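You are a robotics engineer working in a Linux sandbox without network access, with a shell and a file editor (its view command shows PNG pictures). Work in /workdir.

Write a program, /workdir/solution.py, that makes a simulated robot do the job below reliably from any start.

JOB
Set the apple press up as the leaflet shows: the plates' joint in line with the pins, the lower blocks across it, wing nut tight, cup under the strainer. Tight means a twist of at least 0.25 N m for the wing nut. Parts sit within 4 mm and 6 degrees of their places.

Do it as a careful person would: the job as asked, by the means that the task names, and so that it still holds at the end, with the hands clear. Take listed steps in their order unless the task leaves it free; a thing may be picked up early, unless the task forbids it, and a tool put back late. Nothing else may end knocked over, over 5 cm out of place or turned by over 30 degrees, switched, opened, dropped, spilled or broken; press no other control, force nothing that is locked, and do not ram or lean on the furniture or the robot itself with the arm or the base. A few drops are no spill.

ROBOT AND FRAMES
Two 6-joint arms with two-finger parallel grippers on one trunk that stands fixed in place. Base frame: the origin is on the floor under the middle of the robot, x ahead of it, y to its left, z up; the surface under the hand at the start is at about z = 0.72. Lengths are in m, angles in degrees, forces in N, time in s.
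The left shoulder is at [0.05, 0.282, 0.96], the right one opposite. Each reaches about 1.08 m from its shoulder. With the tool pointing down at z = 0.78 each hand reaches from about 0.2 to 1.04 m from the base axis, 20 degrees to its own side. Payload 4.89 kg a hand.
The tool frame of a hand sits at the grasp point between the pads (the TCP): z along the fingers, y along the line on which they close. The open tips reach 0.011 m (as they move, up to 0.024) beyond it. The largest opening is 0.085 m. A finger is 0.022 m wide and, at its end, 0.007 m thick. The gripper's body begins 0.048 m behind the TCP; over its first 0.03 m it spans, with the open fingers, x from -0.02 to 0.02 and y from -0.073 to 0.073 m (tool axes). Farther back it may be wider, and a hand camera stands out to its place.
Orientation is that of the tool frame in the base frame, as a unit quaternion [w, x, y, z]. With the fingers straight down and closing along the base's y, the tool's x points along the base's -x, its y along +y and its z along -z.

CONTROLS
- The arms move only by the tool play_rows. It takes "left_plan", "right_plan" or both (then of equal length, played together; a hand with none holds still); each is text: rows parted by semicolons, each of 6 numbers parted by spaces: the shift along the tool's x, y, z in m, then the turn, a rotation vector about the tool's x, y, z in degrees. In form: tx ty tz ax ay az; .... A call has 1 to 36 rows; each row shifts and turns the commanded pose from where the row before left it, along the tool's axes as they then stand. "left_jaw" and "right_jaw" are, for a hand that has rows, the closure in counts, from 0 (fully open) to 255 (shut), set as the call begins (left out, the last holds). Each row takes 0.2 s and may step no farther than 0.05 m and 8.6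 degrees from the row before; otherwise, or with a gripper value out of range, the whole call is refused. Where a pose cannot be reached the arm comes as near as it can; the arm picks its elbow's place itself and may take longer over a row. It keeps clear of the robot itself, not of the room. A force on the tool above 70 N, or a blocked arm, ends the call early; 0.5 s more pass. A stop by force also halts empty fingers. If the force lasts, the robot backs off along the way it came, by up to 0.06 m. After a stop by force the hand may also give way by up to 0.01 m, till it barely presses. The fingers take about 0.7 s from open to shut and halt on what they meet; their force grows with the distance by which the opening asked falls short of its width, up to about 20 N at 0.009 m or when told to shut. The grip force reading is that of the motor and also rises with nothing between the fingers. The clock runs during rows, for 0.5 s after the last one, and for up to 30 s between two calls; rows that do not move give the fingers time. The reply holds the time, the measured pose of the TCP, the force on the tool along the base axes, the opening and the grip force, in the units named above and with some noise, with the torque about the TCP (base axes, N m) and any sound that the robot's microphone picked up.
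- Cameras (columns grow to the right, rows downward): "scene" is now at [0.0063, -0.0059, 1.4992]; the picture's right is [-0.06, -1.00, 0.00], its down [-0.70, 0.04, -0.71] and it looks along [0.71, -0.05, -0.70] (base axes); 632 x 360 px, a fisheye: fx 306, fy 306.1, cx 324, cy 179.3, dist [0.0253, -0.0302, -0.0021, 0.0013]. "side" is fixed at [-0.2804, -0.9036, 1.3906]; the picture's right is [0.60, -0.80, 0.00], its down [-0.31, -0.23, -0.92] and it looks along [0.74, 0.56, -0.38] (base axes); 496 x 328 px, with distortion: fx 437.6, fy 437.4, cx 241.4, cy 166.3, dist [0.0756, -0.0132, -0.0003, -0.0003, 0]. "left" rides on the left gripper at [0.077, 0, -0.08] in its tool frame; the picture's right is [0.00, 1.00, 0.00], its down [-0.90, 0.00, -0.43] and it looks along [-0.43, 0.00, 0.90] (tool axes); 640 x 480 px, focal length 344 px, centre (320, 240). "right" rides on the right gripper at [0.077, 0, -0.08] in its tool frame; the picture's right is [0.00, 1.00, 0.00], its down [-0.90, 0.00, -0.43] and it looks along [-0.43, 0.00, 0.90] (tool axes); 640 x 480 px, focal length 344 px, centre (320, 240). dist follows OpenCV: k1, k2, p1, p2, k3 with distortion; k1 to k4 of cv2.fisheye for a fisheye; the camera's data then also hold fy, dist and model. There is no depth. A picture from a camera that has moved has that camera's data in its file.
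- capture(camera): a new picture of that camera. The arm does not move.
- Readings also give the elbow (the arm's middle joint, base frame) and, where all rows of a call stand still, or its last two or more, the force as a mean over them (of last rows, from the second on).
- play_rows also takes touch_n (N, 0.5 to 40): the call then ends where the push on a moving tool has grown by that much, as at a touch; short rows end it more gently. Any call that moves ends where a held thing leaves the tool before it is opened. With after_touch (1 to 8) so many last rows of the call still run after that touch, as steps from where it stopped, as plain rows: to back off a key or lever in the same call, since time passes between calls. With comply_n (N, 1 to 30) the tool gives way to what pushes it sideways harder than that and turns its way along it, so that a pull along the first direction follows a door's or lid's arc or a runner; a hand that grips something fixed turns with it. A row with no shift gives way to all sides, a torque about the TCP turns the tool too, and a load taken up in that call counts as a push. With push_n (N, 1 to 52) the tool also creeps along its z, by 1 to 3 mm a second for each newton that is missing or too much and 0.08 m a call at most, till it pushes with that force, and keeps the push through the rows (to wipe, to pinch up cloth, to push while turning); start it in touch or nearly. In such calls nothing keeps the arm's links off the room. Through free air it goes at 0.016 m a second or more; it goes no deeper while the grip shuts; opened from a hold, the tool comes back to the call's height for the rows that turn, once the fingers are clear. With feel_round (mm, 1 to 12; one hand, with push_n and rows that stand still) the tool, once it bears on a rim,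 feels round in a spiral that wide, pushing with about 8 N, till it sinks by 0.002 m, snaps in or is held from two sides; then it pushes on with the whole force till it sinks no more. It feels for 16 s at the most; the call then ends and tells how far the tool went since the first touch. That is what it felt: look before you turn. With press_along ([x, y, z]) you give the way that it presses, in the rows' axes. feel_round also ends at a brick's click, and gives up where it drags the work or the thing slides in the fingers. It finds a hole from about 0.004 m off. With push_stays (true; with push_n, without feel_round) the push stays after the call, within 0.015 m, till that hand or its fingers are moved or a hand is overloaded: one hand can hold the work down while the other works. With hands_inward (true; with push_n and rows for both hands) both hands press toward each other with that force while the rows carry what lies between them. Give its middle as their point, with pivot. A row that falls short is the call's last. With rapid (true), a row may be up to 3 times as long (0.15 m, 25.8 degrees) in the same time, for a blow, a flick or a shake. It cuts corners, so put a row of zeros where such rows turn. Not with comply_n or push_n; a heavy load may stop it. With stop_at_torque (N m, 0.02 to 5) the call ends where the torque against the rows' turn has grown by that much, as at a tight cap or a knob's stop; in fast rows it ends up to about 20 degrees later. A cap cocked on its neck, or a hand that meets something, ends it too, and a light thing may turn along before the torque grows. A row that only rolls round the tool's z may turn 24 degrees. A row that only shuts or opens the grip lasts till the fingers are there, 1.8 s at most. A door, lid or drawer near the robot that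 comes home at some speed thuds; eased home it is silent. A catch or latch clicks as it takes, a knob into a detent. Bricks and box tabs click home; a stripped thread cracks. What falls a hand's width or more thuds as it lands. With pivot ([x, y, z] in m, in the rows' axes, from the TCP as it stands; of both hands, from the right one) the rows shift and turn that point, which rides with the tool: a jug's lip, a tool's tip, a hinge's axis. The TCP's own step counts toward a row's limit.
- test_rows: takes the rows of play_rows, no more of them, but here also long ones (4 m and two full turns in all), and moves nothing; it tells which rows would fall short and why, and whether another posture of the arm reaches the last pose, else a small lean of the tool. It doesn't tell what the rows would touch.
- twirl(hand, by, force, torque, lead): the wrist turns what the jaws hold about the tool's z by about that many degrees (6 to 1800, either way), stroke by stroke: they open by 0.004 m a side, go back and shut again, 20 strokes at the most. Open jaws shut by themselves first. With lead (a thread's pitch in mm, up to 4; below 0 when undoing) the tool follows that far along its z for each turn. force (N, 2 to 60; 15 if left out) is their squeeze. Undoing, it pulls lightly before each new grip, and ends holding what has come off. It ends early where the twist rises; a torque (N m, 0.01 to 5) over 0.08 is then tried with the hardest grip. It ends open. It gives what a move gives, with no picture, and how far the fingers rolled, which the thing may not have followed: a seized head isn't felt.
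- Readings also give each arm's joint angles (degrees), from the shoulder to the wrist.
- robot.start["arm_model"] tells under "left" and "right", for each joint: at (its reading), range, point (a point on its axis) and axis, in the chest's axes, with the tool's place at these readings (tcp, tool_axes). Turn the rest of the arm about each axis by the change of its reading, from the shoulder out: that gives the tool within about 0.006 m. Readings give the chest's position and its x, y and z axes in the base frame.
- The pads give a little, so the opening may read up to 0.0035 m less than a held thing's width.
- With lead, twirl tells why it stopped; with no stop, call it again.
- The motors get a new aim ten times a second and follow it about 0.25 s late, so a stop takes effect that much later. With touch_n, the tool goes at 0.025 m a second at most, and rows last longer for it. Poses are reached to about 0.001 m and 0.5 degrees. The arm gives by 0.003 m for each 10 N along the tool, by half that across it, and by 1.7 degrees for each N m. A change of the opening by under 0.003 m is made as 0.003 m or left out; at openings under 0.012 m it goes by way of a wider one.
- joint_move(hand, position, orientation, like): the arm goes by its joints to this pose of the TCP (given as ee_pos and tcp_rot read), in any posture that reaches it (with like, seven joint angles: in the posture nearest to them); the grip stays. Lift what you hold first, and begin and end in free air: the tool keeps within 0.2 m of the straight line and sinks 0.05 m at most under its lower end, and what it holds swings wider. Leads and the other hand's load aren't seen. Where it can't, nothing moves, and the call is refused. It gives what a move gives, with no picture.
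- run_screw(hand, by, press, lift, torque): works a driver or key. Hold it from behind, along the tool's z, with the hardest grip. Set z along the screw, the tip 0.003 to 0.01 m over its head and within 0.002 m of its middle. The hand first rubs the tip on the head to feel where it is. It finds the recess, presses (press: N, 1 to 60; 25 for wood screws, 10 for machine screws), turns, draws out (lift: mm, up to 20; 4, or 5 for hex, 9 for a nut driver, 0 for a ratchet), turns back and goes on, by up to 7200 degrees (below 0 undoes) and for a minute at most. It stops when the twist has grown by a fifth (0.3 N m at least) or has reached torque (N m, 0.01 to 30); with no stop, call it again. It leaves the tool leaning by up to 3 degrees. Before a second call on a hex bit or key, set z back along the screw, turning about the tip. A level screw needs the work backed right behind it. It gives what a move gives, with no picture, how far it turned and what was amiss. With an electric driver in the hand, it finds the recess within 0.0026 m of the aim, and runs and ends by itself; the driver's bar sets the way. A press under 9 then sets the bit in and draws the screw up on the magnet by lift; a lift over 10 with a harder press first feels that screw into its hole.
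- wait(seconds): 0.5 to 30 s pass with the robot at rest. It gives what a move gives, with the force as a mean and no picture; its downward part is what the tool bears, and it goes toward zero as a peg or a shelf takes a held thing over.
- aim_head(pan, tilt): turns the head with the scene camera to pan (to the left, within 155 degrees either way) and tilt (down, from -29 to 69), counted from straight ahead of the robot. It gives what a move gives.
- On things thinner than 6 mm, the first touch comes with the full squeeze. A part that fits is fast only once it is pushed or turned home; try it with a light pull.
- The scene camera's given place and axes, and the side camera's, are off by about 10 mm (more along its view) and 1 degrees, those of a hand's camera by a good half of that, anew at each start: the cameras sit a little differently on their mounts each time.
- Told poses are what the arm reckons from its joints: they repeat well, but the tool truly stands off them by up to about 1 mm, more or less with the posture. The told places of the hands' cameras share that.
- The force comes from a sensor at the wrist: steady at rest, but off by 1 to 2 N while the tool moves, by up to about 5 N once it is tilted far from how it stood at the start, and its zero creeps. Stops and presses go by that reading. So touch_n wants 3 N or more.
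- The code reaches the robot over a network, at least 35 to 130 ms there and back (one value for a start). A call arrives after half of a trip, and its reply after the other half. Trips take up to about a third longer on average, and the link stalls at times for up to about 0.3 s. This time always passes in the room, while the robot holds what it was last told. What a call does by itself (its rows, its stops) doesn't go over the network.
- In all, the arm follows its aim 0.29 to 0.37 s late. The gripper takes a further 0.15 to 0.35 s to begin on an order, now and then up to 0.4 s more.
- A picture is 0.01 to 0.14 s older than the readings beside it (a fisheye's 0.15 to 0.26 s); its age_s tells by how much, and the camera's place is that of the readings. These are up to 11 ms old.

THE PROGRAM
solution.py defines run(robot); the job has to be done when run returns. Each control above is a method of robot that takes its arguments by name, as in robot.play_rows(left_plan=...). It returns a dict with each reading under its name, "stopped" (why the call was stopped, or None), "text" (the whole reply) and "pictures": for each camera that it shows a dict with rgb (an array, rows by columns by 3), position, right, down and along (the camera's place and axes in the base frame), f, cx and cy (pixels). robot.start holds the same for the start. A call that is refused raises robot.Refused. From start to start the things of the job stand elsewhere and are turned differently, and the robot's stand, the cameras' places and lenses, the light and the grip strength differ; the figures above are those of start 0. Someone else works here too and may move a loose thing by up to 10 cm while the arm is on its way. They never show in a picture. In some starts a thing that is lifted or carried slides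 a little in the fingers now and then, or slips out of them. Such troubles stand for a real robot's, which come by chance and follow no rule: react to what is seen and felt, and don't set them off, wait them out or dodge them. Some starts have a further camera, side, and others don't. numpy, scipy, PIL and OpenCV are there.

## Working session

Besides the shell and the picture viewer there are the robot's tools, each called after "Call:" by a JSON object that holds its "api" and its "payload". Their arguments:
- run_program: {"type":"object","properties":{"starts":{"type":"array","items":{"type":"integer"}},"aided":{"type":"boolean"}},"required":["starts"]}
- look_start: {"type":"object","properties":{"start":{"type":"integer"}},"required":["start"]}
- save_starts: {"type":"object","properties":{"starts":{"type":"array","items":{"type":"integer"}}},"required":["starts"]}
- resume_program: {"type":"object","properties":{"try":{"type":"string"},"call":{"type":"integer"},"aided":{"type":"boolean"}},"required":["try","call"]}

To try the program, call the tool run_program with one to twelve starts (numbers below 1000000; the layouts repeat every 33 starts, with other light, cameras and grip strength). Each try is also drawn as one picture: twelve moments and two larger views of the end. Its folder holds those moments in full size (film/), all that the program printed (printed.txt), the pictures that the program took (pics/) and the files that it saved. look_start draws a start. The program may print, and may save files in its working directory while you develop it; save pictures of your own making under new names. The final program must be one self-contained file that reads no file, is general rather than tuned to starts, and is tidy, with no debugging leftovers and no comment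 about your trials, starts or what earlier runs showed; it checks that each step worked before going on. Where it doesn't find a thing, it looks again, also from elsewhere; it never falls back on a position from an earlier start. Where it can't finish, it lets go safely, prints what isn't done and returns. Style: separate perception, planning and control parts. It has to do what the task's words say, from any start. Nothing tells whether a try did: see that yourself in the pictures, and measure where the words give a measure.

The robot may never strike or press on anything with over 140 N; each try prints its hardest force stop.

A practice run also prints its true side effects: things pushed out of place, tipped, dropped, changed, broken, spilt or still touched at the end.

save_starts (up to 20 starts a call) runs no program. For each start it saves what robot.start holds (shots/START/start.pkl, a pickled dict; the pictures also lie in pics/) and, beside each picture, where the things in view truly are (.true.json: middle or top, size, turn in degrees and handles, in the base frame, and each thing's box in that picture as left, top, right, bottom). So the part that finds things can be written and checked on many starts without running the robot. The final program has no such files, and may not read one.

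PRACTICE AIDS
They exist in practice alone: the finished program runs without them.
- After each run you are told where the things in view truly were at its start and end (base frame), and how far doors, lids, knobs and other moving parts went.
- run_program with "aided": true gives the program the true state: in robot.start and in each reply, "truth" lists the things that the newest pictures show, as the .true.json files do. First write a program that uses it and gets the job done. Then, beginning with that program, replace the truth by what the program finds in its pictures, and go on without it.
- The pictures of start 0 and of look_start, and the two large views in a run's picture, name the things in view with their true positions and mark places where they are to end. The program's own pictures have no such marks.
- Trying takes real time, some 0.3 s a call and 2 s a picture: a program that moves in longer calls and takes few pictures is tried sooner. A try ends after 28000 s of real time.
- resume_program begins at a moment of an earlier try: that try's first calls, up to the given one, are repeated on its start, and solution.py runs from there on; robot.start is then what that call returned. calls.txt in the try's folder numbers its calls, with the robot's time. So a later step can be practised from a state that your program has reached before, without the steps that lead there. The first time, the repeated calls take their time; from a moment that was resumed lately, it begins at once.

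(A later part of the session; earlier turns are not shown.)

```bash
cd /workdir && cat src/f_reach.py src/h_control.py
```

```text
# =============================================================================
# Planning: reach and clearance
# =============================================================================

POINTING_DOWN = np.diag([-1.0, 1.0, -1.0])
ROOM_LOW, ROOM_HIGH = np.array([-0.76, -2.0]), np.array([2.0, 0.53])  # where the arms may be, in the press's frame


def tool_pose(place, yaw=0.0, pitch=0.0):
    """A tool pointing down with its camera behind it as seen along yaw, tipped forward by pitch."""
    return pose(place, turn((0, 0, yaw)) @ turn((0, -pitch, 0)) @ POINTING_DOWN)


def tip_pose(tip, yaw, pitch, gap):
    """The tool pose that brings the middle between the finger tips to a point."""
    return tool_pose(tip, yaw, pitch) @ pose((0, 0, -tip_reach(gap)))


def yaw_and_tilt(tool):
    """A tool's turn about the vertical, and the rotation vector of what remains."""
    rotation = tool[:3, :3] @ POINTING_DOWN
    _, _, z, w = Rotation.from_matrix(rotation).as_quat()
    yaw = wrapped(2 * np.degrees(np.arctan2(z, w)))
    return yaw, turn_of(turn((0, 0, -yaw)) @ rotation)


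def gripper_cloud(gap):
    """Points on the gripper in the tool's frame; the fourth column is the room that each needs."""
    side, tip = gap / 2, tip_reach(gap)

    def bar(half_width, a, b, count, room):
        stations = np.linspace(a, b, count)
        return [(x, s * y, z, room) for x in np.linspace(-half_width, half_width, 3) for y, z in stations for s in (1, -1)]

    pads = lattice(np.linspace(-0.011, 0.011, 5), (side, side + 0.007, -side, -side - 0.007),
                   tip - np.array([0, 0.008, 0.02, 0.0375]), [0.001])
    return np.vstack([
        pads,
        bar(0.009, (side + 0.0135, tip - 0.0065), (side + 0.0135, tip - 0.042), 4, 0.0015),
        bar(0.0135, (side + 0.02, tip - 0.042), (side + 0.032, tip - 0.048), 2, 0.003),
        bar(0.017, (side + 0.036, tip - 0.056), (0.074, -0.075), 4, 0.005),
        bar(0.017, (0.072, -0.09), (0.045, -0.1), 3, 0.005),
        bar(0.0195, (side + 0.002, tip - 0.046), (0.004, -0.05), 4, 0.003),
        [(*(r * heading(a)), z, 0.008) for r, z in ((0.0375, -0.095), (0.0375, -0.12), (0.04, -0.15), (0.042, -0.18))
         for a in range(0, 360, 30)],
        lattice((-0.057, -0.04), (-0.017, 0, 0.017), (-0.125, -0.105, -0.085), [0.006]),
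        lattice((0.05, 0.066, 0.082, 0.099), (-0.02, 0, 0.02), (-0.119, -0.1, -0.08), [0.006])])


def load_cloud(shape, held):
    """Points on a held thing, in the tool's frame."""
    corners = corners_of(shape)
    edges = [points for solid in shape if isinstance(solid, Prism) for points, _ in solid.rims]
    points = np.vstack([corners, np.vstack(edges)[::3]]) if edges else corners
    return np.c_[carry(held, points), np.full(len(points), 0.001)]


def spread_out(tools, cloud):
    """A cloud at each of several tool poses."""
    points = np.einsum("nij,mj->nmi", tools[:, :3, :3], cloud[:, :3]) + tools[:, None, :3, 3]
    return np.concatenate([points, np.broadcast_to(cloud[:, 3:], (len(tools), len(cloud), 1))], axis=2)


class Kinematics:
    """One arm in its elbow-up posture."""

    UPPER, FORE = 0.425, 0.392

    def __init__(self, model, chest):
        points, axes, tcp = np.array(model["point"]), np.array(model["axis"]), np.array(model["tcp"])
        self.base = np.array(chest) + points[0]
        self.sense = float(np.sign(axes[0, 2]))
        self.offset = float((points[5] - points[0]) @ axes[1])
        self.wrist = float((points[5] - tcp) @ axes[5]) * self.sense
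        self.hand = float((tcp - points[5]) @ np.array(model["tool_axes"])[:, 2])

    def swing(self, tools):
        wrist = tools[:, :2, 3] - self.hand * tools[:, :2, 2] - self.base[:2]
        return bearing(wrist) - np.degrees(np.arcsin(np.clip(self.offset / np.linalg.norm(wrist, axis=1), -1, 1)))

    def solve(self, tools):
        """For tool poses: the strain of each (infinite if out of reach), the wrist's roll, and balls along the arm."""
        wrist = tools[:, :3, 3] - self.hand * tools[:, :3, 2] - self.base
        swing, flat = self.swing(tools), np.zeros(len(tools))
        ahead, left = np.c_[heading(swing), flat], np.c_[heading(swing + 90), flat]
        link = unit(np.cross(tools[:, :3, 2], left))
        knuckle = wrist - self.wrist * link
        out, rise = (knuckle * ahead).sum(1), knuckle[:, 2]
        cosine = np.clip((out ** 2 + rise ** 2 - self.UPPER ** 2 - self.FORE ** 2) / (2 * self.UPPER * self.FORE), -1, 1)
        bend = np.degrees(np.arccos(cosine))
        lift = np.arctan2(out, rise) - np.arctan2(self.FORE * np.sqrt(1 - cosine ** 2), self.UPPER + self.FORE * cosine)
        roll = np.degrees(np.arctan2((tools[:, :3, 1] * link).sum(1), -(tools[:, :3, 0] * link).sum(1)))
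        sideways = np.abs((tools[:, :3, 2] * left).sum(1))
        reached = (bend > 14) & (bend < 146) & (np.abs(roll) < 168) & (sideways < 0.85) & (out > 0.08) & (lift > -1.0)
        strain = (np.maximum(36 - bend, 0) / 14) ** 2 + (np.maximum(bend - 130, 0) / 12) ** 2 + 0.6 * (roll / 130) ** 2
        elbow = self.UPPER * (np.sin(lift)[:, None] * ahead + np.outer(np.cos(lift), (0, 0, 1)))
        forearm_end = knuckle - 0.95 * self.offset * left
        chain = [elbow + share * (forearm_end - elbow) for share in np.linspace(0, 1, 10)]
        chain += [(forearm_end + knuckle) / 2, knuckle, (knuckle + wrist) / 2, wrist, wrist + 0.04 * tools[:, :3, 2]]
        chain += [share * elbow + self.offset * left for share in (0.6, 0.8, 1.0)]
        balls = np.stack(chain, 1) + self.base
        return np.where(reached, strain, np.inf), roll, np.concatenate([balls, np.full((*balls.shape[:2], 1), 0.066)], 2)


class Obstacles:
    """The table, the walls and some bodies."""

    FAR = 0.012

    def __init__(self, press, bodies):
        self.press, self.floor, self.bodies = press, press[2, 3], bodies
        self.boxes = [carry(at, corners_of(shape)) for shape, at in bodies]
        self.boxes = [(corners.min(0), corners.max(0)) for corners in self.boxes]

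    def clearance(self, clouds):
        """The least room left around each of several clouds, up to FAR."""
        points, room = clouds[..., :3].reshape(-1, 3), clouds[..., 3].ravel()
        level = carry(inverse(self.press), points)
        walls = np.minimum(level[:, :2] - ROOM_LOW, ROOM_HIGH - level[:, :2]).min(1)
        gaps = np.minimum(walls, level[:, 2] + np.where(room <= 0.001, 0.0002, 0)) - room
        gaps[(room <= 0.0015) & (gaps > 0)] = self.FAR
        for body, (low, high) in zip(self.bodies, self.boxes):
            near = np.flatnonzero(np.maximum(low - points, points - high).max(1) < room + self.FAR)
            if len(near):
                gaps[near] = np.minimum(gaps[near], distance_to(body, points[near]) - room[near])
        return np.minimum(gaps.reshape(len(clouds), -1).min(1), self.FAR)

    @cached_property
    def relief(self):
        """A map of the heights that a travelling hand has to stay over."""
        area = Area(self.press, (-0.9, -0.6), (0.9, 0.7), 0.005)
        points = area.points()
        heights = np.full(len(points), self.floor)
        for body, (low, high) in zip(self.bodies, self.boxes):
            near = np.flatnonzero(np.maximum(low - points, points - high)[:, :2].max(1) < 0.005)
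            if len(near):
                heights[near] = np.fmax(heights[near], top_of([body], points[near])[0])
        heights = heights.reshape(area.size[::-1]).astype(np.float32)
        return area, [cv2.dilate(heights, cv2.getStructuringElement(cv2.MORPH_ELLIPSE, (n, n))) for n in (9, 27)]

    def shortfall(self, clouds, least):
        """How far each cloud has to rise to pass over everything, and over the least height."""
        area, (fine, coarse) = self.relief
        cells = np.round(carry(inverse(area.frame), clouds[..., :3])[..., :2] / area.cell).astype(int)
        columns, rows = np.clip(cells, 0, np.array(area.size) - 1).transpose(2, 0, 1)
        room = clouds[..., 3]
        ground = np.where(room > 0.03, coarse[rows, columns], fine[rows, columns])
        return (np.maximum(ground + 0.012, self.floor + least) + room - clouds[..., 2]).max(1)


def sweep_between(kinematics, start, end, bow):
    """Poses from start to end on an arc round the shoulder, bowed inward, with the wrist within its range."""
    ends = np.array([start, end])
    offsets = ends[:, :2, 3] - kinematics.base[:2]
    swings, (yaws, tilts) = kinematics.swing(ends), zip(*map(yaw_and_tilt, ends))
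    values = np.c_[np.linalg.norm(offsets, axis=1), bearing(offsets), ends[:, 2, 3],
                   swings + wrapped(np.array(yaws) - swings), np.array(tilts)]
    change = np.abs(values[1] - values[0])
    count = int(max((length(end[:3, 3] - start[:3, 3]) + 2 * bow) / 0.02, length(change[3:]) / 6)) + 2
    poses = []
    for share in np.linspace(0, 1, count):
        out, angle, z, yaw, *tilt = values[0] + share * (values[1] - values[0])
        place = kinematics.base[:2] + (out - bow * np.sin(np.pi * share) ** 0.7) * heading(angle)
        poses.append(pose((*place, z), turn((0, 0, yaw)) @ turn(tilt) @ POINTING_DOWN))
    return np.array(poses)


def plan_travel(kinematics, obstacles, start, end, cloud, least, stay_low=False):
    """Poses from start to end over the obstacles and at least so high over the table, or None."""
    best, least_cost = None, np.inf
    for bow in (0, 0.06, 0.14, 0.24):
        tools = sweep_between(kinematics, start, end, bow)
        steps = np.linalg.norm(np.diff(tools[:, :2, 3], axis=0), axis=1)
        run = np.r_[0, np.cumsum(steps)]
        if stay_low:
            tools[1:-1, 2, 3] = min(start[2, 3], end[2, 3])
        for _ in range(3):
            clouds = np.concatenate([spread_out(tools, cloud), kinematics.solve(tools)[2]], axis=1)
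            needed = tools[:, 2, 3] + np.maximum(obstacles.shortfall(clouds, least), 0)
            needed = (needed - 2.0 * np.abs(run[:, None] - run)).max(1)
            tools[:, 2, 3] = np.minimum(np.maximum.accumulate(needed), np.maximum.accumulate(needed[::-1])[::-1])
        strain, roll, balls = kinematics.solve(tools)
        cost = run[-1] + 2 * tools[:, 2, 3].max() + 0.02 * strain.max()
        if cost < least_cost and np.abs(np.diff(roll)).max() < 40:
            if obstacles.clearance(np.concatenate([spread_out(tools, cloud), balls], axis=1)).min() > 0:
                best, least_cost = tools, cost
                if tools[:, 2, 3].max() <= max(tools[0, 2, 3], tools[-1, 2, 3]):
                    break
    return None if best is None else [best[0], *best, best[-1], end]


# =============================================================================
# Control: the arms
# =============================================================================

WIDEST = 0.085


class Mishap(Exception):
    """Something did not go as planned; the step may be tried again."""


class Slipped(Mishap):
    """The held part has left the fingers."""


class Link:
    """The robot with its latest readings."""

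    def __init__(self, robot):
        self.robot, self.reading = robot, robot.start
        self.arms = [Arm(self, hand) for hand in ("left", "right")]
        self.head = Lens()

    def call(self, name, **arguments):
        try:
            self.reading = getattr(self.robot, name)(**arguments)
        except self.robot.Refused as refusal:
            raise Mishap(f"{name} was refused: {refusal}") from refusal
        return self.reading["stopped"]

    def rest(self, seconds=0.5):
        self.call("wait", seconds=seconds)

    def picture(self, camera):
        return self.robot.capture(camera=camera)["pictures"][camera]

    def overview(self):
        return View(self.picture("scene"), self.head)


def row_between(a, b):
    step = inverse(a) @ b
    return " ".join(f"{value:.5f}" for value in (*step[:3, 3], *turn_of(step)))


class Arm:
    """One arm with its gripper and camera."""

    def __init__(self, link, hand):
        self.link, self.hand, self.lens = link, hand, Lens()
        self.kinematics = Kinematics(link.reading["arm_model"][hand], link.reading["chest position"])
        self.aim = self.tool  # the commanded pose
        self.home = self.press = None  # where it waits; the pose of the press as this arm reckons it
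        self.holding = 0.0  # the width of what is in the fingers

    def read(self, name):
        return np.array(self.link.reading[f"{self.hand}_{name}"])

    @property
    def tool(self):
        return pose(self.read("ee_pos"), Rotation.from_quat(np.roll(self.read("tcp_rot"), -1)).as_matrix())

    @property
    def gap(self):
        return float(self.read("finger_gap"))

    def play(self, poses, gap=None, **options):
        """Plays one row to each pose. Returns whether a touch ended it."""
        if gap is not None:
            options[f"{self.hand}_jaw"] = int(np.clip(round((WIDEST - gap) / 0.000333), 0, 255))
        for first in range(0, len(poses), 36):
            some = poses[first:first + 36]
            options[f"{self.hand}_plan"] = "; ".join(map(row_between, [self.aim, *some], some))
            stopped = self.link.call("play_rows", **options)
            self.aim = self.tool if stopped or "push_n" in options else some[-1]
            if self.holding and (self.gap < self.holding - 0.007 or "left the tool" in (stopped or "")):
                self.holding = 0.0
                raise Slipped("the part has slipped out of the fingers")
            if stopped and "touch_n" not in options and "push_n" not in options:
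                raise Mishap(stopped)
            if stopped:
                return True
        return False

    def rows_through(self, poses, step):
        rows = []
        for a, b in zip([self.aim, *poses], poses):
            count = int(max(length(b[:3, 3] - a[:3, 3]) / step, length(turn_of(inverse(a) @ b)) / 8)) + 1
            rows += [blend(a, b, (k + 1) / count) for k in range(count)]
        return rows

    def move(self, poses, gap=None, step=0.04):
        """Moves through free air, and makes sure that it has arrived."""
        self.play(self.rows_through(poses, step), gap)
        for tolerance in (0.002, 0.004):
            if length(self.tool[:3, 3] - poses[-1][:3, 3]) < tolerance and length(turn_of(inverse(self.tool) @ poses[-1])) < 2:
                return
            self.correct(poses[-1])
        raise Mishap(f"the {self.hand} arm fell short")

    def correct(self, target):
        """Lets the arm settle, then takes out what it stands off a pose."""
        self.link.rest()
        self.aim = self.tool
        self.play(self.rows_through([target], 0.02))

    def feel(self, poses, force=5.0, step=0.004):
        """Moves slowly till the end or a touch. Returns whether it touched."""
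        return self.play(self.rows_through(poses, step), touch_n=force)

    def set_gap(self, gap):
        self.holding = 0.0
        for _ in range(3):
            self.play([self.aim] * 2, gap)
            if self.gap > gap - 0.002 and self.gap < gap + 0.003:
                return

    def grip(self, width):
        """Shuts the jaws. Returns whether something of that width is in them."""
        for _ in range(3):
            self.play([self.aim] * 3, 0.0)
            if self.read("grip_force") > 10:
                break
        self.holding = width if abs(self.gap - width) < 0.004 else 0.0
        return bool(self.holding)

    def look(self):
        self.link.rest()
        return View(self.link.picture(self.hand), self.lens, self.gap)
```

```bash
cd /workdir && cat src/g_plans.py
```

```text
# =============================================================================
# Planning: seats, holds, carries and views
# =============================================================================

WIDTHS = {"pin": 0.015, "plate": 0.014, "block": 0.022, "disc": 0.038, "washer": 0.034, "nut": 0.032,
          "strainer": 0.043, "cup": 0.055}
OPENING, RELEASE = 0.013, 0.007  # how much wider than a thing the jaws are to take it, and to let it go
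HOVER, LIFT = 0.07, 0.04
THREAD_START, THREAD_STROKE, NUT_HOME, CRANK_RADIUS = 0.2425, 70, 0.230, 0.033


@dataclass(eq=False)
class Seat:
    """Where a part is to go. Each way is a list of offsets that lead to it, all in the press's frame."""
    name: str
    kind: str
    at: np.ndarray
    ways: list
    period: float = 0  # the turn after which the part sits just as well; 0 for any
    slack: float = 0  # the part is let go so far above the seat
    stroke: float = 0  # the part is then turned so far clockwise


def from_outside(angle, out, rise):
    return [[(*(out * heading(angle)), rise + 0.012), (0, 0, rise)]]


def over_screw(z):
    return [[(0, 0, SCREW_TOP + 0.018 - z), (0, 0, SCREW_TOP + 0.004 - z)]]


def on_table(kind, at):
    return Seat("a free spot", kind, at, [[(0, 0, HOVER), (0, 0, 0.012)]], 360 if kind in PERIODS else 0)


STEPS = [  # in the leaflet's order
    [Seat(f"the pin {side} the spout", "pin", upright(x, 0, 0.105), [[(0, 0, 0.076), (0, 0, 0.056)]], slack=0.004)
     for side, x in (("by", LUG_OFFSET), ("opposite", -LUG_OFFSET))],
    [Seat(f"the {side} half plate", "plate", upright(0, 0, 0.145, yaw), from_outside(yaw + 90, 0.03, 0.03), 360)
     for side, yaw in (("rear", 0), ("front", 180))],
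    [Seat(f"the {side} lower block", "block", upright(*(0.033 * heading(a)), 0.159, 90), from_outside(a, 0.025, 0.024), 180)
     for side, a in (("right", 0), ("left", 180))],
    [Seat(f"the {side} upper block", "block", upright(*(0.033 * heading(a)), 0.181, 0), from_outside(a, 0.025, 0.012), 180)
     for side, a in (("rear", 90), ("front", 270))],
    [Seat("the pressure disc", "disc", upright(z=0.203), over_screw(0.203))],
    [Seat("the washer", "washer", upright(z=0.221), over_screw(0.221))],
    [Seat("the wing nut", "nut", upright(z=THREAD_START), over_screw(THREAD_START), stroke=THREAD_STROKE)],
    [Seat("the strainer", "strainer", upright(RING_OFFSET, 0, 0.0685), from_outside(0, 0.025, 0.034))],
    [Seat("the cup", "cup", upright(RING_OFFSET, 0, 0.010),
          [[(*(0.085 * heading(a)), 0.03), (*(0.07 * heading(a)), 0.004), (0, 0, 0.004)] for a in (-75, -50, -25, 0, 25, 50)])],
]


@dataclass
class Hold:
    tool: np.ndarray  # in the part's frame
    contact: np.ndarray
    cost: float


@cache
def holds_of(kind):
    """The ways to hold a kind of part; those that follow from its symmetry are left out."""
    def hold(x, y, lowest, yaw, pitch, lead=0.007, cost=0.0):
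        ahead = np.array([x, y]) + lead * np.clip(pitch / 25, -1, 1) * heading(yaw)
        tip = (*ahead, lowest + 0.011 * abs(np.sin(np.radians(pitch))))
        return Hold(tip_pose(tip, yaw, pitch, WIDTHS[kind]), np.array([x, y, lowest + 0.005]),
                    cost + (pitch / (32 if pitch > 0 else 22)) ** 2)

    pitches = (-25, -12, 0, 10, 20, 30, 40, 48)
    if kind == "pin":
        standing = [hold(0, 0, z, 0, pitch, 0.005, cost) for z, cost in ((0.054, 0), (0.0575, 0.3)) for pitch in pitches]
        return standing + [Hold(tip_pose((x, 0, z), 0, pitch, WIDTHS[kind]), np.array([0, 0, 0.058]), (pitch / 32) ** 2)
                           for x, z, pitch in ((-0.002, 0.052, 42), (-0.001, 0.0525, 52), (0.0005, 0.054, 62))]
    if kind == "plate":
        return [hold(0, KNOB_OFFSET, 0.016, yaw, pitch, 0.005) for yaw in range(0, 360, 15) for pitch in pitches]
    if kind == "block":
        return [hold(x, 0, 0.008, 0, pitch, 0, 0.4 * (x / 0.03) ** 2) for x in np.arange(-0.033, 0.034, 0.0055)
                for pitch in pitches if abs(x - 0.008 * np.tan(np.radians(pitch))) < 0.0345]
    if kind == "cup":
        return [hold(0, 0, z, 0, pitch, 0.009, -0.5 * (pitch / 32) ** 2) for z in (0.016, 0.025) for pitch in (*pitches[2:], 56)]
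    lowest = {"disc": 0.0078, "washer": 0.0018, "nut": 0.005, "strainer": 0.0138}[kind]
    return [hold(0, 0, lowest, 0, pitch) for pitch in pitches]


def variants(at, period):
    """The poses that are as good as one, for a thing that is the same after a turn about its own axis."""
    return np.array([at @ upright(yaw=yaw) for yaw in np.arange(0, 360, period or 15)])


def stations(seat, press, goal, way):
    """The poses that a part takes along a way to its goal, in the base frame."""
    return [shifted(goal, *(press[:3, :3] @ offset)) for offset in [*way, (0, 0, seat.slack)]]


@dataclass
class Carry:
    """How an arm takes a part to a seat. source and goal are poses of the part."""
    arm: object
    part: Part
    hold: Hold
    source: np.ndarray
    seat: Seat
    goal: np.ndarray
    way: list
    cost: float


class Planner:
    """Chooses among arms, holds and ways by what the scene leaves free."""

    def __init__(self, scene, arms):
        self.scene, self.arms = scene, arms

    def obstacles(self, arm, but=None):
        parked = [(PARKED_HAND, upright(*other.home[:3, 3])) for other in self.arms if other is not arm]
        return Obstacles(self.scene.press, self.scene.bodies(but) + parked)

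    def headroom(self, but=None):
        """How high over the table a hand travels, since the loose things may have been moved."""
        floor = self.scene.press[2, 3]
        tops = [carry(part.at, corners_of(SHAPES[part.kind]))[:, 2].max() - floor
                for part in self.scene.loose() if part is not but]
        return min(max([0.035, *tops]), 0.07) + 0.012

    def travel(self, arm, start, end, gap, part=None, held=None):
        cloud = gripper_cloud(gap)
        if part is None:
            return plan_travel(arm.kinematics, self.obstacles(arm), start, end, np.vstack([cloud, gripper_cloud(arm.gap)]), 0.075)
        cloud = np.vstack([cloud, load_cloud(SHAPES[part.kind], held)])
        return plan_travel(arm.kinematics, self.obstacles(arm, part), start, end, cloud, self.headroom(part), stay_low=True)

    @staticmethod
    def costs(arm, tools, gap, obstacles):
        """The cost of each of many sequences of tool poses: strain and lack of room. Without obstacles, strain alone."""
        flat = tools.reshape(-1, 4, 4)
        strain, roll, balls = arm.kinematics.solve(flat)
        costs = strain.reshape(tools.shape[:-2]).max(-1)
        costs[np.ptp(roll.reshape(tools.shape[:-2]), axis=-1) > 150] = np.inf
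        if obstacles is not None:
            count, cloud = tools.shape[-3], gripper_cloud(gap)
            reached = np.flatnonzero(np.isfinite(costs))
            for some in np.array_split(reached, len(reached) // 60 + 1) if len(reached) else []:
                rows = (some[:, None] * count + np.arange(count)).ravel()
                clouds = np.concatenate([spread_out(flat[rows], cloud), balls[rows]], axis=1)
                room = obstacles.clearance(clouds).reshape(-1, count).min(1)
                costs.flat[some] += np.where(room > 0, 1.5 * (1 - room / obstacles.FAR) ** 2, np.inf)
        return costs

    def pick_costs(self, arm, kind, sources, obstacles):
        """Costs by source and hold."""
        grasps = sources[:, None] @ np.array([hold.tool for hold in holds_of(kind)])
        tools = np.array([pose((0, 0, z)) for z in (0, 0.025, HOVER)]) @ grasps[:, :, None]
        steep = np.where(grasps[..., 2, 2] < -0.55, 0, np.inf)
        return self.costs(arm, tools, WIDTHS[kind] + OPENING, obstacles) + steep

    def place_options(self, arm, seat, tools, obstacles):
        """For each of some tool poses in the part's frame, the least cost at a seat; with its goal and way."""
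        options = [(goal, way) for goal in variants(arm.press @ seat.at, seat.period) for way in seat.ways]
        strokes = [upright(yaw=-share * seat.stroke) for share in (0.5, 1) if seat.stroke]
        paths = np.array([stations(seat, arm.press, goal, way) + [goal @ stroke for stroke in strokes] for goal, way in options])
        costs = self.costs(arm, paths[:, None] @ tools[:, None], WIDTHS[seat.kind] + RELEASE, obstacles)
        if len(seat.ways) > 1:
            outward = np.array([unit(arm.press[:2, :2] @ way[0][:2]) for _, way in options])
            behind = (paths[:, None, -1] @ tools)[..., :2, 0]
            costs[np.einsum("ohk,ok->oh", unit(behind), outward) < 0.97] = np.inf
        return [(costs[best, k], *options[best]) for k, best in enumerate(costs.argmin(0))]

    def direct(self, parts, seats):
        """The carries that take one of some parts of a kind straight to one of some seats, the best first."""
        kind, found = parts[0].kind, []
        holds = holds_of(kind)
        for arm in self.arms:
            tools, obstacles = np.array([hold.tool for hold in holds]), self.obstacles(arm, parts[0] if len(parts) == 1 else None)
            places = [self.place_options(arm, seat, tools, obstacles) for seat in seats]
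            for part in parts:
                sources = variants(part.at, PERIODS.get(kind, 0))
                picks = self.pick_costs(arm, kind, sources, self.obstacles(arm, part))
                picks += 0.1 * np.linalg.norm((sources[:, None] @ tools)[..., :3, :3] - arm.aim[:3, :3], axis=(2, 3))
                for seat, options in zip(seats, places):
                    for k, (cost, goal, way) in enumerate(options):
                        cost += picks[:, k].min() + holds[k].cost + 0.3 * apart(arm.aim, part.at)
                        if np.isfinite(cost):
                            found.append(Carry(arm, part, holds[k], sources[picks[:, k].argmin()], seat, goal, way, cost))
        return sorted(found, key=lambda option: option.cost)

    def passable(self, option):
        """Whether there is a path to the part, and with it to the start of its way."""
        arm, grasp, width = option.arm, option.source @ option.hold.tool, WIDTHS[option.part.kind]
        entry = stations(option.seat, arm.press, option.goal, option.way)[0] @ option.hold.tool
        return (self.travel(arm, shifted(grasp, z=LIFT), entry, width, option.part, inverse(option.hold.tool)) is not None
                and self.travel(arm, arm.aim, shifted(grasp, z=HOVER), width + OPENING) is not None)

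    def free_spots(self, near, but=None):
        """Places on the table with room all round, in the press's frame; those that suit some points best first."""
        press = self.scene.press
        spots = lattice(np.arange(-0.44, 0.5, 0.03), np.arange(-0.27, 0.2, 0.03), [0.008])
        points = carry(press, spots)
        room = np.min([distance_to(body, points) for body in self.scene.bodies(but)], axis=0)
        room = np.minimum(room, np.linalg.norm(spots[:, :2], axis=1) - 0.12)
        costs = sum(np.abs(np.linalg.norm(points[:, :2] - base[:2], axis=1) - 0.66) for base in near)
        costs = costs + 0.3 * np.linalg.norm(spots[:, :2], axis=1) + 3 * np.maximum(0.11 - room, 0)
        chosen = []
        for k in np.argsort(costs):
            if room[k] > 0.075 and all(length(spots[k] - other) > 0.07 for other in chosen):
                chosen.append(spots[k])
        return [upright(x, y) for x, y, _ in chosen[:5]]

    def staged(self, part, seats):
        """The carries that take a part to a free spot from which it can go on to a seat, the best first."""
        kind, found = part.kind, []
        holds, period = holds_of(kind), PERIODS.get(kind, 0)
        tools, own = np.array([hold.tool for hold in holds]), np.array([hold.cost for hold in holds])
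        sources = variants(part.at, period)
        picks = {arm: self.pick_costs(arm, kind, sources, self.obstacles(arm, part)) for arm in self.arms}
        places = {arm: np.min([[cost for cost, _, _ in self.place_options(arm, seat, tools, self.obstacles(arm, part))]
                               for seat in seats], axis=0) for arm in self.arms}
        for first, second in itertools.product(self.arms, repeat=2):
            if np.isinf(picks[first].min()) or np.isinf(places[second].min()):
                continue
            for spot in self.free_spots([first.kinematics.base, second.kinematics.base], part):
                goals = variants(self.scene.press @ spot, 0)
                there = self.pick_costs(first, kind, goals, None) + picks[first].min(0) + own
                onward = (self.pick_costs(second, kind, goals, None) + places[second] + own).min(1)
                onward = np.tile(onward.reshape(-1, period // 15 or 1).min(0), 360 // (period or 15))
                total = there + onward[:, None] + 0.5 * length(spot[:2, 3])
                for turned, k in zip(*np.unravel_index(np.argsort(total, axis=None)[:6], total.shape)):
                    seat = on_table(kind, inverse(first.press) @ goals[turned])
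                    cost, goal, way = self.place_options(first, seat, tools[k:k + 1], self.obstacles(first, part))[0]
                    source = sources[picks[first][:, k].argmin()]
                    if np.isfinite(total[turned, k] + cost):
                        found.append(Carry(first, part, holds[k], source, seat, goal, way, total[turned, k] + cost + 2.0))
        return sorted(found, key=lambda option: option.cost)

    def next_carry(self, parts, seats):
        """The best way to bring one of some parts to one of some seats, or nearer to it; None if there is none."""
        best = next(filter(self.passable, self.direct(parts, seats)[:25]), None)
        if (best is None or best.cost > 4.0) and parts[0].kind != "pin":
            options = sorted((option for part in parts for option in self.staged(part, seats)), key=lambda option: option.cost)
            return next(filter(self.passable, [option for option in options if best is None or option.cost < best.cost][:25]), best)
        return best

    def reseat(self, arm, part, held, seats):
        """The goal, way and seat that suit a part best as it now lies in the hand; None if none can be reached."""
        options = [(*self.place_options(arm, seat, inverse(held)[None], self.obstacles(arm, part))[0], seat) for seat in seats]
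        cost, *best = min(options, key=lambda option: option[0])
        return best if np.isfinite(cost) else None

    def crank(self, arm, nut):
        """The yaw and pitch with which shut fingers can best go round the screw; None if they cannot."""
        centre, out = arm.press[:2, 3], bearing(arm.press[:2, 3] - arm.kinematics.base[:2])
        options = lattice(out + np.array([-30, 0, 30]), (0, 10, 18, 26))
        tips = [(*(centre + CRANK_RADIUS * heading(a)), arm.press[2, 3] + z)
                for a in range(0, 360, 60) for z in (NUT_HOME + 0.018, THREAD_START + 0.042)]
        tools = np.array([[tip_pose(tip, yaw, pitch, 0) for tip in tips] for yaw, pitch in options])
        costs = self.costs(arm, tools, 0, self.obstacles(arm, nut)) + (options[:, 1] / 25) ** 2
        return options[costs.argmin()] if np.isfinite(costs.min()) else None


PARKED_HAND = [Round("unknown", 0.1, -0.03, 0.4, spacing=0)]


def home_pose(arm, toward):
    """Where an arm waits: drawn in, high, and turned aside from a direction."""
    angle = toward - 40 * arm.kinematics.sense
    place = arm.kinematics.base[:2] + 0.33 * heading(angle)
    return tool_pose((*place, TABLE_HEIGHT + 0.39), angle + 22 * -arm.kinematics.sense)


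class Lookout:
    """Chooses the poses from which an arm's camera looks over the table."""

    def __init__(self, arm, scene):
        self.scene, base, press = scene, arm.kinematics.base, scene.press
        places = carry(press, lattice(np.arange(-0.5, 0.6, 0.07), np.arange(-0.42, 0.3, 0.07), (0.32, 0.39)))
        places = places[np.abs(np.linalg.norm(places[:, :2] - base[:2], axis=1) - 0.66) < 0.3]
        tools = np.array([tool_pose(place, bearing(place - base) + yaw, pitch)
                          for place in places for yaw in (-90, -45, 0, 45, 90) for pitch in (-20, 0, 18)])
        others = [(PARKED_HAND, upright(*other.home[:3, 3])) for other in arm.link.arms if other is not arm]
        costs = Planner.costs(arm, tools[:, None], 0.085, None)
        tools = tools[costs < 1.5]
        clouds = np.concatenate([spread_out(tools, gripper_cloud(0.085)[::7]), arm.kinematics.solve(tools)[2]], axis=1)
        self.tools = tools[Obstacles(press, others).clearance(clouds) >= Obstacles.FAR]
        self.cameras = self.tools @ CAMERA_IN_TOOL
        self.used = []

    def quality(self, cameras, points, hiding=None):
        """How well each camera shows each point, from 0 to 1."""
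        offsets = points - cameras[:, None, :3, 3]
        x, y, z = np.einsum("nji,npj->inp", cameras[:, :3, :3], offsets)
        framed = (np.abs(x) < 0.82 * z) & (np.abs(y) < 0.6 * z) & ((y < 0.12 * z) | (np.abs(x) < 0.24 * z))
        reach = np.linalg.norm(offsets, axis=2)
        quality = framed * np.clip((-offsets[..., 2] / reach - 0.5) / 0.28, 0, 1) * np.clip((0.85 - reach) / 0.3, 0, 1)
        for row, camera, rays, ends in zip(quality, cameras, offsets, reach) if hiding else []:
            row *= cast(camera[:3, 3], unit(rays), hiding)[0] > ends
        return quality

    def best(self, points, wanted, hiding):
        """The gain, the tool pose and the qualities of the view that adds most to what is wanted of some points."""
        novelty = np.ones(len(self.tools))
        for tool in self.used:
            difference = (np.linalg.norm(self.tools[:, :3, 3] - tool[:3, 3], axis=1) / 0.25
                          + np.linalg.norm(self.tools[:, :3, :3] - tool[:3, :3], axis=(1, 2)) / 2)
            novelty = np.minimum(novelty, np.clip(difference, 0, 1))
        some = np.flatnonzero(wanted > 0.05)
        some = some[::len(some) // 150 + 1]

        def gains(indices, hiding):
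            quality = self.quality(self.cameras[indices], points[some], hiding)
            return np.minimum(quality, wanted[some]).sum(1) * novelty[indices] / max(len(some), 1)

        indices = np.argsort(-gains(np.arange(len(self.tools)), None))[:400:2]
        exact = gains(indices, hiding)
        best = indices[exact.argmax()]
        return exact.max(), self.tools[best], self.quality(self.cameras[best:best + 1], points, hiding)[0]
```

```bash
cd /workdir && cat dev.py; cat mv.py; ls; ls runs; ls tmp; ls shots/0 shots/0/pics
```

```text
import numpy; numpy.set_printoptions(suppress=True,linewidth=200)
import glob,pickle,sys,json,time
exec(''.join(open(f).read() for f in sorted(glob.glob('/workdir/src/*.py'))))
def loadv(run,n,hand,mount=np.eye(4),white=None,gap=.0852):
    d=pickle.load(open(f'/workdir/runs/{run}/{n}.pkl','rb'))
    return View(d['pic'],Lens(mount,white),d.get('gap',gap))
def overlay(view,traces,sc=2,crop=None,g=.7):
    im=(255*(view.rgb/255.)**g).astype(np.uint8)[:,:,::-1]
    im=cv2.resize(im,None,fx=sc,fy=sc,interpolation=cv2.INTER_CUBIC)
    P=[]
    for t in traces:
        if t.view is not view or not len(t.points): continue
        _,w=t.matches(np.zeros(len(t.points)),1.2)
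        for p,ww,o in zip(t.pixels,w,t.outline):
            q=((p+.5)*sc-.5).round().astype(int); P.append(q)
            cv2.circle(im,tuple(map(int,q)),1,(0,255,0) if ww>.4 else ((255,0,255) if o else (255,255,0)),-1)
    if crop is not None and P:
        c=(np.min(P,0)+np.max(P,0))//2 if len(crop)==2 else np.array(crop[2:])*sc
        x=int(np.clip(c[0]-crop[0]//2,0,im.shape[1]-crop[0])); y=int(np.clip(c[1]-crop[1]//2,0,im.shape[0]-crop[1]))
        im=im[y:y+crop[1],x:x+crop[0]]
    return im[::-1,::-1]
def grid(ims,cols,out,sc=1):
    ims=list(ims)
    while len(ims)%cols: ims.append(ims[0]*0)
    g=np.vstack([np.hstack(ims[i:i+cols]) for i in range(0,len(ims),cols)])
    if sc!=1:g=cv2.resize(g,None,fx=sc,fy=sc,interpolation=cv2.INTER_CUBIC if sc>1 else cv2.INTER_AREA)
    cv2.imwrite(out,g)
def edge_report(views,stage,x,context=(),span=5,bi=None):
    """per-edge offsets (mm) that would suit the pictures: (level, z)"""
    rows={}
    for v in views:
        cam,bodies=stage(x,v); im=v.image
        others=[b for b in v.fingers() if not any(b[0] is s for s,_ in bodies)]
        for k,b in enumerate(bodies):
            if bi is not None and k not in bi: continue
            t=Trace(v,im,cam,b,[*bodies,*context,*others],span)
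            if not len(t.points): continue
            M=inverse(cam)@b[1]
            for (si,ej) in set(map(tuple,t.source)):
                m=(t.source==(si,ej)).all(1); sol=b[0][si]; P=t.points
                if isinstance(sol,Round):
                    d1=np.c_[unit(P[:,:2]-sol.at),np.zeros(len(P))]; d2=np.tile([0,0,1.],(len(P),1)); 
                    lab=f'r={length(P[m][0,:2]-sol.at)*1e3:.1f} z={P[m][0,2]*1e3:.1f}' if ej<len(sol.rims) else 'flank'
                    key=(si,lab)
                else:
                    e=sol.rims[ej]; tg=e[1][0]
                    d1=np.tile([tg[1],-tg[0],0] if abs(tg[2])<.5 else [1,0,0.],(len(P),1)); d2=np.tile([0,0,1.] if abs(tg[2])<.5 else [0,1.,0],(len(P),1))
                    key=(si,f'{(e[0].mean(0)*1e3).round(1)}'+(' vert' if abs(tg[2])>.5 else ''))
                J=np.array([((v.pixels(carry(M,P+1e-3*d))-t.pixels)*t.normals).sum(1) for d in (d1,d2)]).T
                rows.setdefault(key,[]).append((J[m],t.steps[m],t.strengths[m]))
    for key in sorted(rows):
        J,S,W=(np.vstack(c) for c in zip(*rows[key])); d=np.zeros(2)
        if len(J)<12: continue
        for w in np.geomspace(span/2,.7,12):
            L=W*np.exp(-.5*((S-(J@d)[:,None])/w)**2); b=L.argmax(1); i=np.arange(len(J)); wt=L[i,b]
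            H=(J.T*wt)@J+np.eye(2)*.5; d=np.linalg.solve(H,(J.T*wt)@S[i,b])
        print(int(key[0]),key[1],'n',len(J),'d',d.round(2),'sd',np.sqrt(np.diag(np.linalg.inv(H))).round(2),'sup',wt.mean().round(2))
KIND={'basket pin':'pin','half plate':'plate','oak block':'block','iron pressure disc':'disc','brass washer':'washer','little strainer':'strainer','green enamel cup':'cup','wing nut':'nut','pin holder':'holder','leaflet':'leaflet'}
def true_pose(t):
    k=KIND[t['name']]; T=upright(*t['centre'][:2],t['foot_top_z'][0],t['yaw'])
    return k,(T@upright(0,-.0325) if k=='plate' else T)
def truth_of(s):
    T={}
    for f in glob.glob(f'/workdir/shots/{s}/pics/*.true.json'):
        for t in json.load(open(f))['things']: T[(t['name'],tuple(t['centre']))]=t
    return [true_pose(t) for t in T.values()]
def startv(s,h):
    d=pickle.load(open(f'/workdir/shots/{s}/start.pkl','rb')); return View(d['pictures'][h],Lens(),d.get(h+'_finger_gap'))
import pickle,cv2,numpy as np,sys
def load(run,n): return pickle.load(open(f'{run}/{n}.pkl','rb'))['pic']
def grid(ims,cols,out,sc=1):
    ims=list(ims)
    while len(ims)%cols: ims.append(ims[0]*0)
    g=np.vstack([np.hstack(ims[i:i+cols]) for i in range(0,len(ims),cols)])
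    if sc!=1:g=cv2.resize(g,None,fx=sc,fy=sc,interpolation=cv2.INTER_CUBIC if sc>1 else cv2.INTER_AREA)
    cv2.imwrite(out,g)
def gam(im,g=.7): return (255*(im/255.)**g).astype(np.uint8)
if __name__=='__main__':
    run,out,cols,sc=sys.argv[1:5]
    grid([gam(load(run,n)['rgb'][::-1,::-1,::-1]) for n in sys.argv[5:]],int(cols),out,float(sc))
__pycache__
ba.py
dev.py
lib0.py
lib1.py
mv.py
pics
runs
shots
solution.py
src
start0
tmp
002_start1
004_start1
005_start1
006_start1
007_start1
008_start1
009_start1
010_start1
011_start1
012_start1
013_start1
014_start1
015_start1
016_start1
017_start1
018_start1
a.png
b.png
c.png
c.py
f1.py
f2.py
f3.py
f4.py
g.py
l.py
m0.png
m1.png
m2.png
mont.py
mount1.pkl
mount2.pkl
p1.py
p2.py
rect.py
rough.pkl
tr.py
tr2.py
tri.py
shots/0:
pics
start.pkl

shots/0/pics:
000_left.json
000_left.png
000_left.true.json
000_right.json
000_right.png
000_right.true.json
000_scene.json
000_scene.png
000_scene.true.json
000_side.json
000_side.png
000_side.true.json
```

```bash
cd /workdir && cat solution.py; cat lib1.py; cat shots/0/pics/000_scene.true.json | head -60
```

```text
import sys; sys.path.insert(0,'/workdir')
from lib1 import *
def nut(t): return [(a['centre'],a['yaw'],a['tilt']) for a in (t or []) if a['name']=='wing nut']
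def run(robot):
    x=X(robot); h='right'; x.last=robot.wait(seconds=.5); x.quiet=True
    def say(s): print(s,x.last[h+'_ee_pos'],'F',x.last.get(h+'_mean force'),x.last[h+'_force'],'T',x.last[h+'_wrist_torque'][2],(x.last['stopped'] or '')[:60])
    say('start'); roll=lambda a,n:[np.array([0,0,0,0,0,a/n])]*n
    dz=lambda d:[np.array([0,0,d,0,0,0])]
    x.play(h,dz(-.002)+dz(0)*3); say('pull before'); x.play(h,dz(.003)+dz(0)*3); say('press')
    x.play(h,roll(60,8)); say('turn'); x.play(h,dz(-.003)+dz(0)*3); say('pull'); x.play(h,dz(.0015)+dz(0)*3); say('back')
    x.jaw(h,80); print(nut(x.shot(h,'a'))); x.move(h,shifted(x.aim[h],z=.05))
    c=np.array([.6867,.0454]); foot=.72+.2417; a=30-60+90
    def at(a,dz=0): return tip_grasp((*(c+.033*heading(a)),foot+.020+(a-60)/360*.002+dz),30,20,0)
    x.move(h,at(a,.03),jaw=255); x.jaw(h,255); x.move(h,at(a),step=.01,touch_n=5); x.last=robot.wait(seconds=.5); say('down')
    F0=np.array(x.last[h+'_mean force']); T0=np.array(x.last[h+'_wrist_torque'])
    def twist():
        F=np.array(x.last[h+'_mean force'])-F0; r=np.array(x.last[h+'_ee_pos'][:2])-c
        return round(r[0]*F[1]-r[1]*F[0]+x.last[h+'_wrist_torque'][2]-T0[2],3),round(length(F),1)
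    for k in range(8):
        rows=[];p=x.aim[h]
        for i in range(1,19): q=at(a-20*i); rows+=x.rows(p,q); p=q
        x.play(h,rows,touch_n=7); 
        if x.last['stopped']:
            say('stop'); tip=carry(x.tool(h),(0,0,tip_reach(0))); a-=(a-bearing(tip[:2]-c))%360; break
        a-=360; print(k,nut(x.shot(h,f'c{k}')))
    print(a,nut(x.shot(h,'b')))
    for i in range(12):
        a-=5; x.play(h,x.rows(x.aim[h],at(a))+dz(0)*3); print(a,twist())
        if twist()[0]>.45: break
    print(nut(x.shot(h,'b')))
    x.move(h,at(a+25),step=.005); x.move(h,at(a+25,.05)); print(nut(x.shot(h,'d')))
import sys; sys.path.insert(0,'/workdir')
from dev import *
def counts(gap): return int(np.clip(round((0.0852-gap)/0.000334),0,255))
class Lost(Exception): pass
class X:
    quiet=False
    def __init__(s,robot):
        s.r=robot; s.last=robot.start; s.aim={h:s.tool(h) for h in ('left','right')}
    def tool(s,h):
        w,x,y,z=s.last[h+'_tcp_rot']; return pose(s.last[h+'_ee_pos'],Rotation.from_quat([x,y,z,w]).as_matrix())
    def rows(s,a,b,step=.045,deg=8):
        n=int(max(1,np.ceil(length(a[:3,3]-b[:3,3])/step),np.ceil(length(turn_of(inverse(a)@b))/deg)))
        P=[blend(a,b,i/n) for i in range(n+1)]
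        return [np.r_[(inverse(p)@q)[:3,3],turn_of(inverse(p)@q)] for p,q in zip(P,P[1:])]
    def play(s,h,rows,jaw=None,**k):
        while len(rows):
            a={h+'_plan':'; '.join(' '.join(f'{v:.5f}' for v in r) for r in rows[:36])}
            if jaw is not None:a[h+'_jaw']=jaw
            s.last=s.r.play_rows(**a,**k)
            for r in rows[:36]: s.aim[h]=s.aim[h]@pose(r[:3],r[3:])
            rows=rows[36:]
            if s.last['stopped'] or 'push_n' in k or length(s.aim[h][:3,3]-s.tool(h)[:3,3])>.004: s.aim[h]=s.tool(h)
            if s.last['stopped']:
                if 'as much as was asked' not in s.last['stopped']: print('   STOP',s.last['stopped'][:200])
                if 'left the tool' in s.last['stopped']: raise Lost()
                break
    def move(s,h,T,jaw=None,step=.045,say=None,**k):
        s.play(h,s.rows(s.aim[h],T,step),jaw,**k)
        e=s.tool(h)[:3,3]-T[:3,3]
        if (say and not s.quiet) or length(e)>.007: print(say or 'short',h,'err',(e*1e3).round(1),round(length(turn_of(inverse(T)@s.tool(h))),1),'F',s.last[h+'_force'],'gap',s.last[h+'_finger_gap'])
    def exact(s,h,T,say=None):
        s.move(h,T); s.play(h,[np.zeros(6)]); s.aim[h]=s.tool(h); s.move(h,T,say=say)
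    def jaw(s,h,j,n=3):
        s.play(h,[np.zeros(6)]*n,j)
    def shot(s,c,name):
        if name.endswith(('_held','_above','_done')): return
        r=s.r.capture(camera=c); p=r['pictures'][c]
        pickle.dump(dict(pic=p,gap=s.last.get(c+'_finger_gap')),open(f'{name}.pkl','wb'))
        return r.get('truth')
    def over(s,h,T,z=1.04,jaw=None):
        a=s.aim[h]
        if a[2,3]<z-.01: s.move(h,at_height(a,z))
        s.move(h,at_height(T,z),jaw)
    def pick(s,h,T,gap,name):
        s.over(h,T,jaw=counts(gap)); s.exact(h,shifted(T,z=.04)); s.move(h,T,step=.02,say='pick '+name); s.jaw(h,255)
        s.move(h,shifted(T,z=.05),step=.015); s.shot(h,name+'_held')
    def place(s,h,T,gap,name,above=.03,beyond=.004,touch=4):
        s.over(h,T); s.exact(h,shifted(T,z=above),say='above'); s.shot(h,name+'_above')
        s.move(h,shifted(T,z=-beyond),step=.004,touch_n=touch,say='place '+name)
        s.jaw(h,counts(gap)); s.move(h,shifted(s.aim[h],z=.05),step=.02); t=s.shot(h,name+'_done'); return t
def tip_grasp(tip,yaw,pitch,width):
    return tool_pose(tip,yaw,pitch)@pose((0,0,-tip_reach(width)))
{"time_s": 0.0, "things": [{"name": "basket pin", "centre": [0.783, 0.407, 0.757], "size": [0.015, 0.015, 0.066], "yaw": -104.0, "tilt": 0, "foot_top_z": [0.724, 0.79]}, {"name": "basket pin", "centre": [0.83, 0.395, 0.757], "size": [0.015, 0.015, 0.066], "yaw": -104.0, "tilt": 0, "foot_top_z": [0.724, 0.79]}, {"name": "half plate", "centre": [0.766, 0.18, 0.736], "size": [0.128, 0.063, 0.032], "yaw": 20.0, "tilt": 0, "foot_top_z": [0.72, 0.752], "box": [248, 168, 270, 194]}, {"name": "half plate", "centre": [0.613, 0.311, 0.736], "size": [0.128, 0.063, 0.032], "yaw": 61.0, "tilt": 0, "foot_top_z": [0.72, 0.752], "box": [202, 203, 235, 227]}, {"name": "oak block", "centre":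 [0.844, -0.537, 0.731], "size": [0.09, 0.022, 0.022], "yaw": -167.0, "tilt": 0, "foot_top_z": [0.72, 0.742], "box": [432, 153, 448, 172]}, {"name": "oak block", "centre": [0.555, -0.504, 0.731], "size": [0.09, 0.022, 0.022], "yaw": 47.0, "tilt": 0, "foot_top_z": [0.72, 0.742], "box": [443, 208, 471, 230]}, {"name": "oak block", "centre": [0.694, -0.405, 0.731], "size": [0.09, 0.022, 0.022], "yaw": -3.0, "tilt": 0, "foot_top_z": [0.72, 0.742], "box": [414, 181, 426, 202]}, {"name": "oak block", "centre": [0.579, -0.232, 0.731], "size": [0.09, 0.022, 0.022], "yaw": 24.0, "tilt": 0, "foot_top_z": [0.72, 0.742], "box": [368, 206, 391, 232]}, {"name": "iron pressure disc", "centre": [0.9, 0.201, 0.729], "size": [0.09, 0.09, 0.018], "yaw": 95.0, "tilt": 0, "foot_top_z": [0.72, 0.738], "box": [244, 152, 267, 169]}, {"name": "brass washer", "centre": [0.835, -0.405, 0.724], "size": [0.034, 0.034, 0.009], "yaw": 68.0, "tilt": 0, "foot_top_z": [0.72, 0.729], "box": [405, 162, 414, 170]}, {"name": "little strainer", "centre": [0.912, -0.131, 0.73], "size": [0.043, 0.043, 0.021], "yaw": 156.0, "tilt": 0, "foot_top_z": [0.72, 0.741], "box": [335, 148, 344, 156]}, {"name": "green enamel cup", "centre": [0.612, -0.146, 0.744], "size": [0.056, 0.055, 0.048], "yaw": -67.0, "tilt": 0, "foot_top_z": [0.72, 0.768], "box": [344, 198, 362, 220]}, {"name": "wing nut", "centre": [0.61, -0.061, 0.735], "size": [0.08, 0.032, 0.03], "yaw": 19.0, "tilt": 0, "foot_top_z": [0.72, 0.75], "box": [321, 201, 332, 223]}]}
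```

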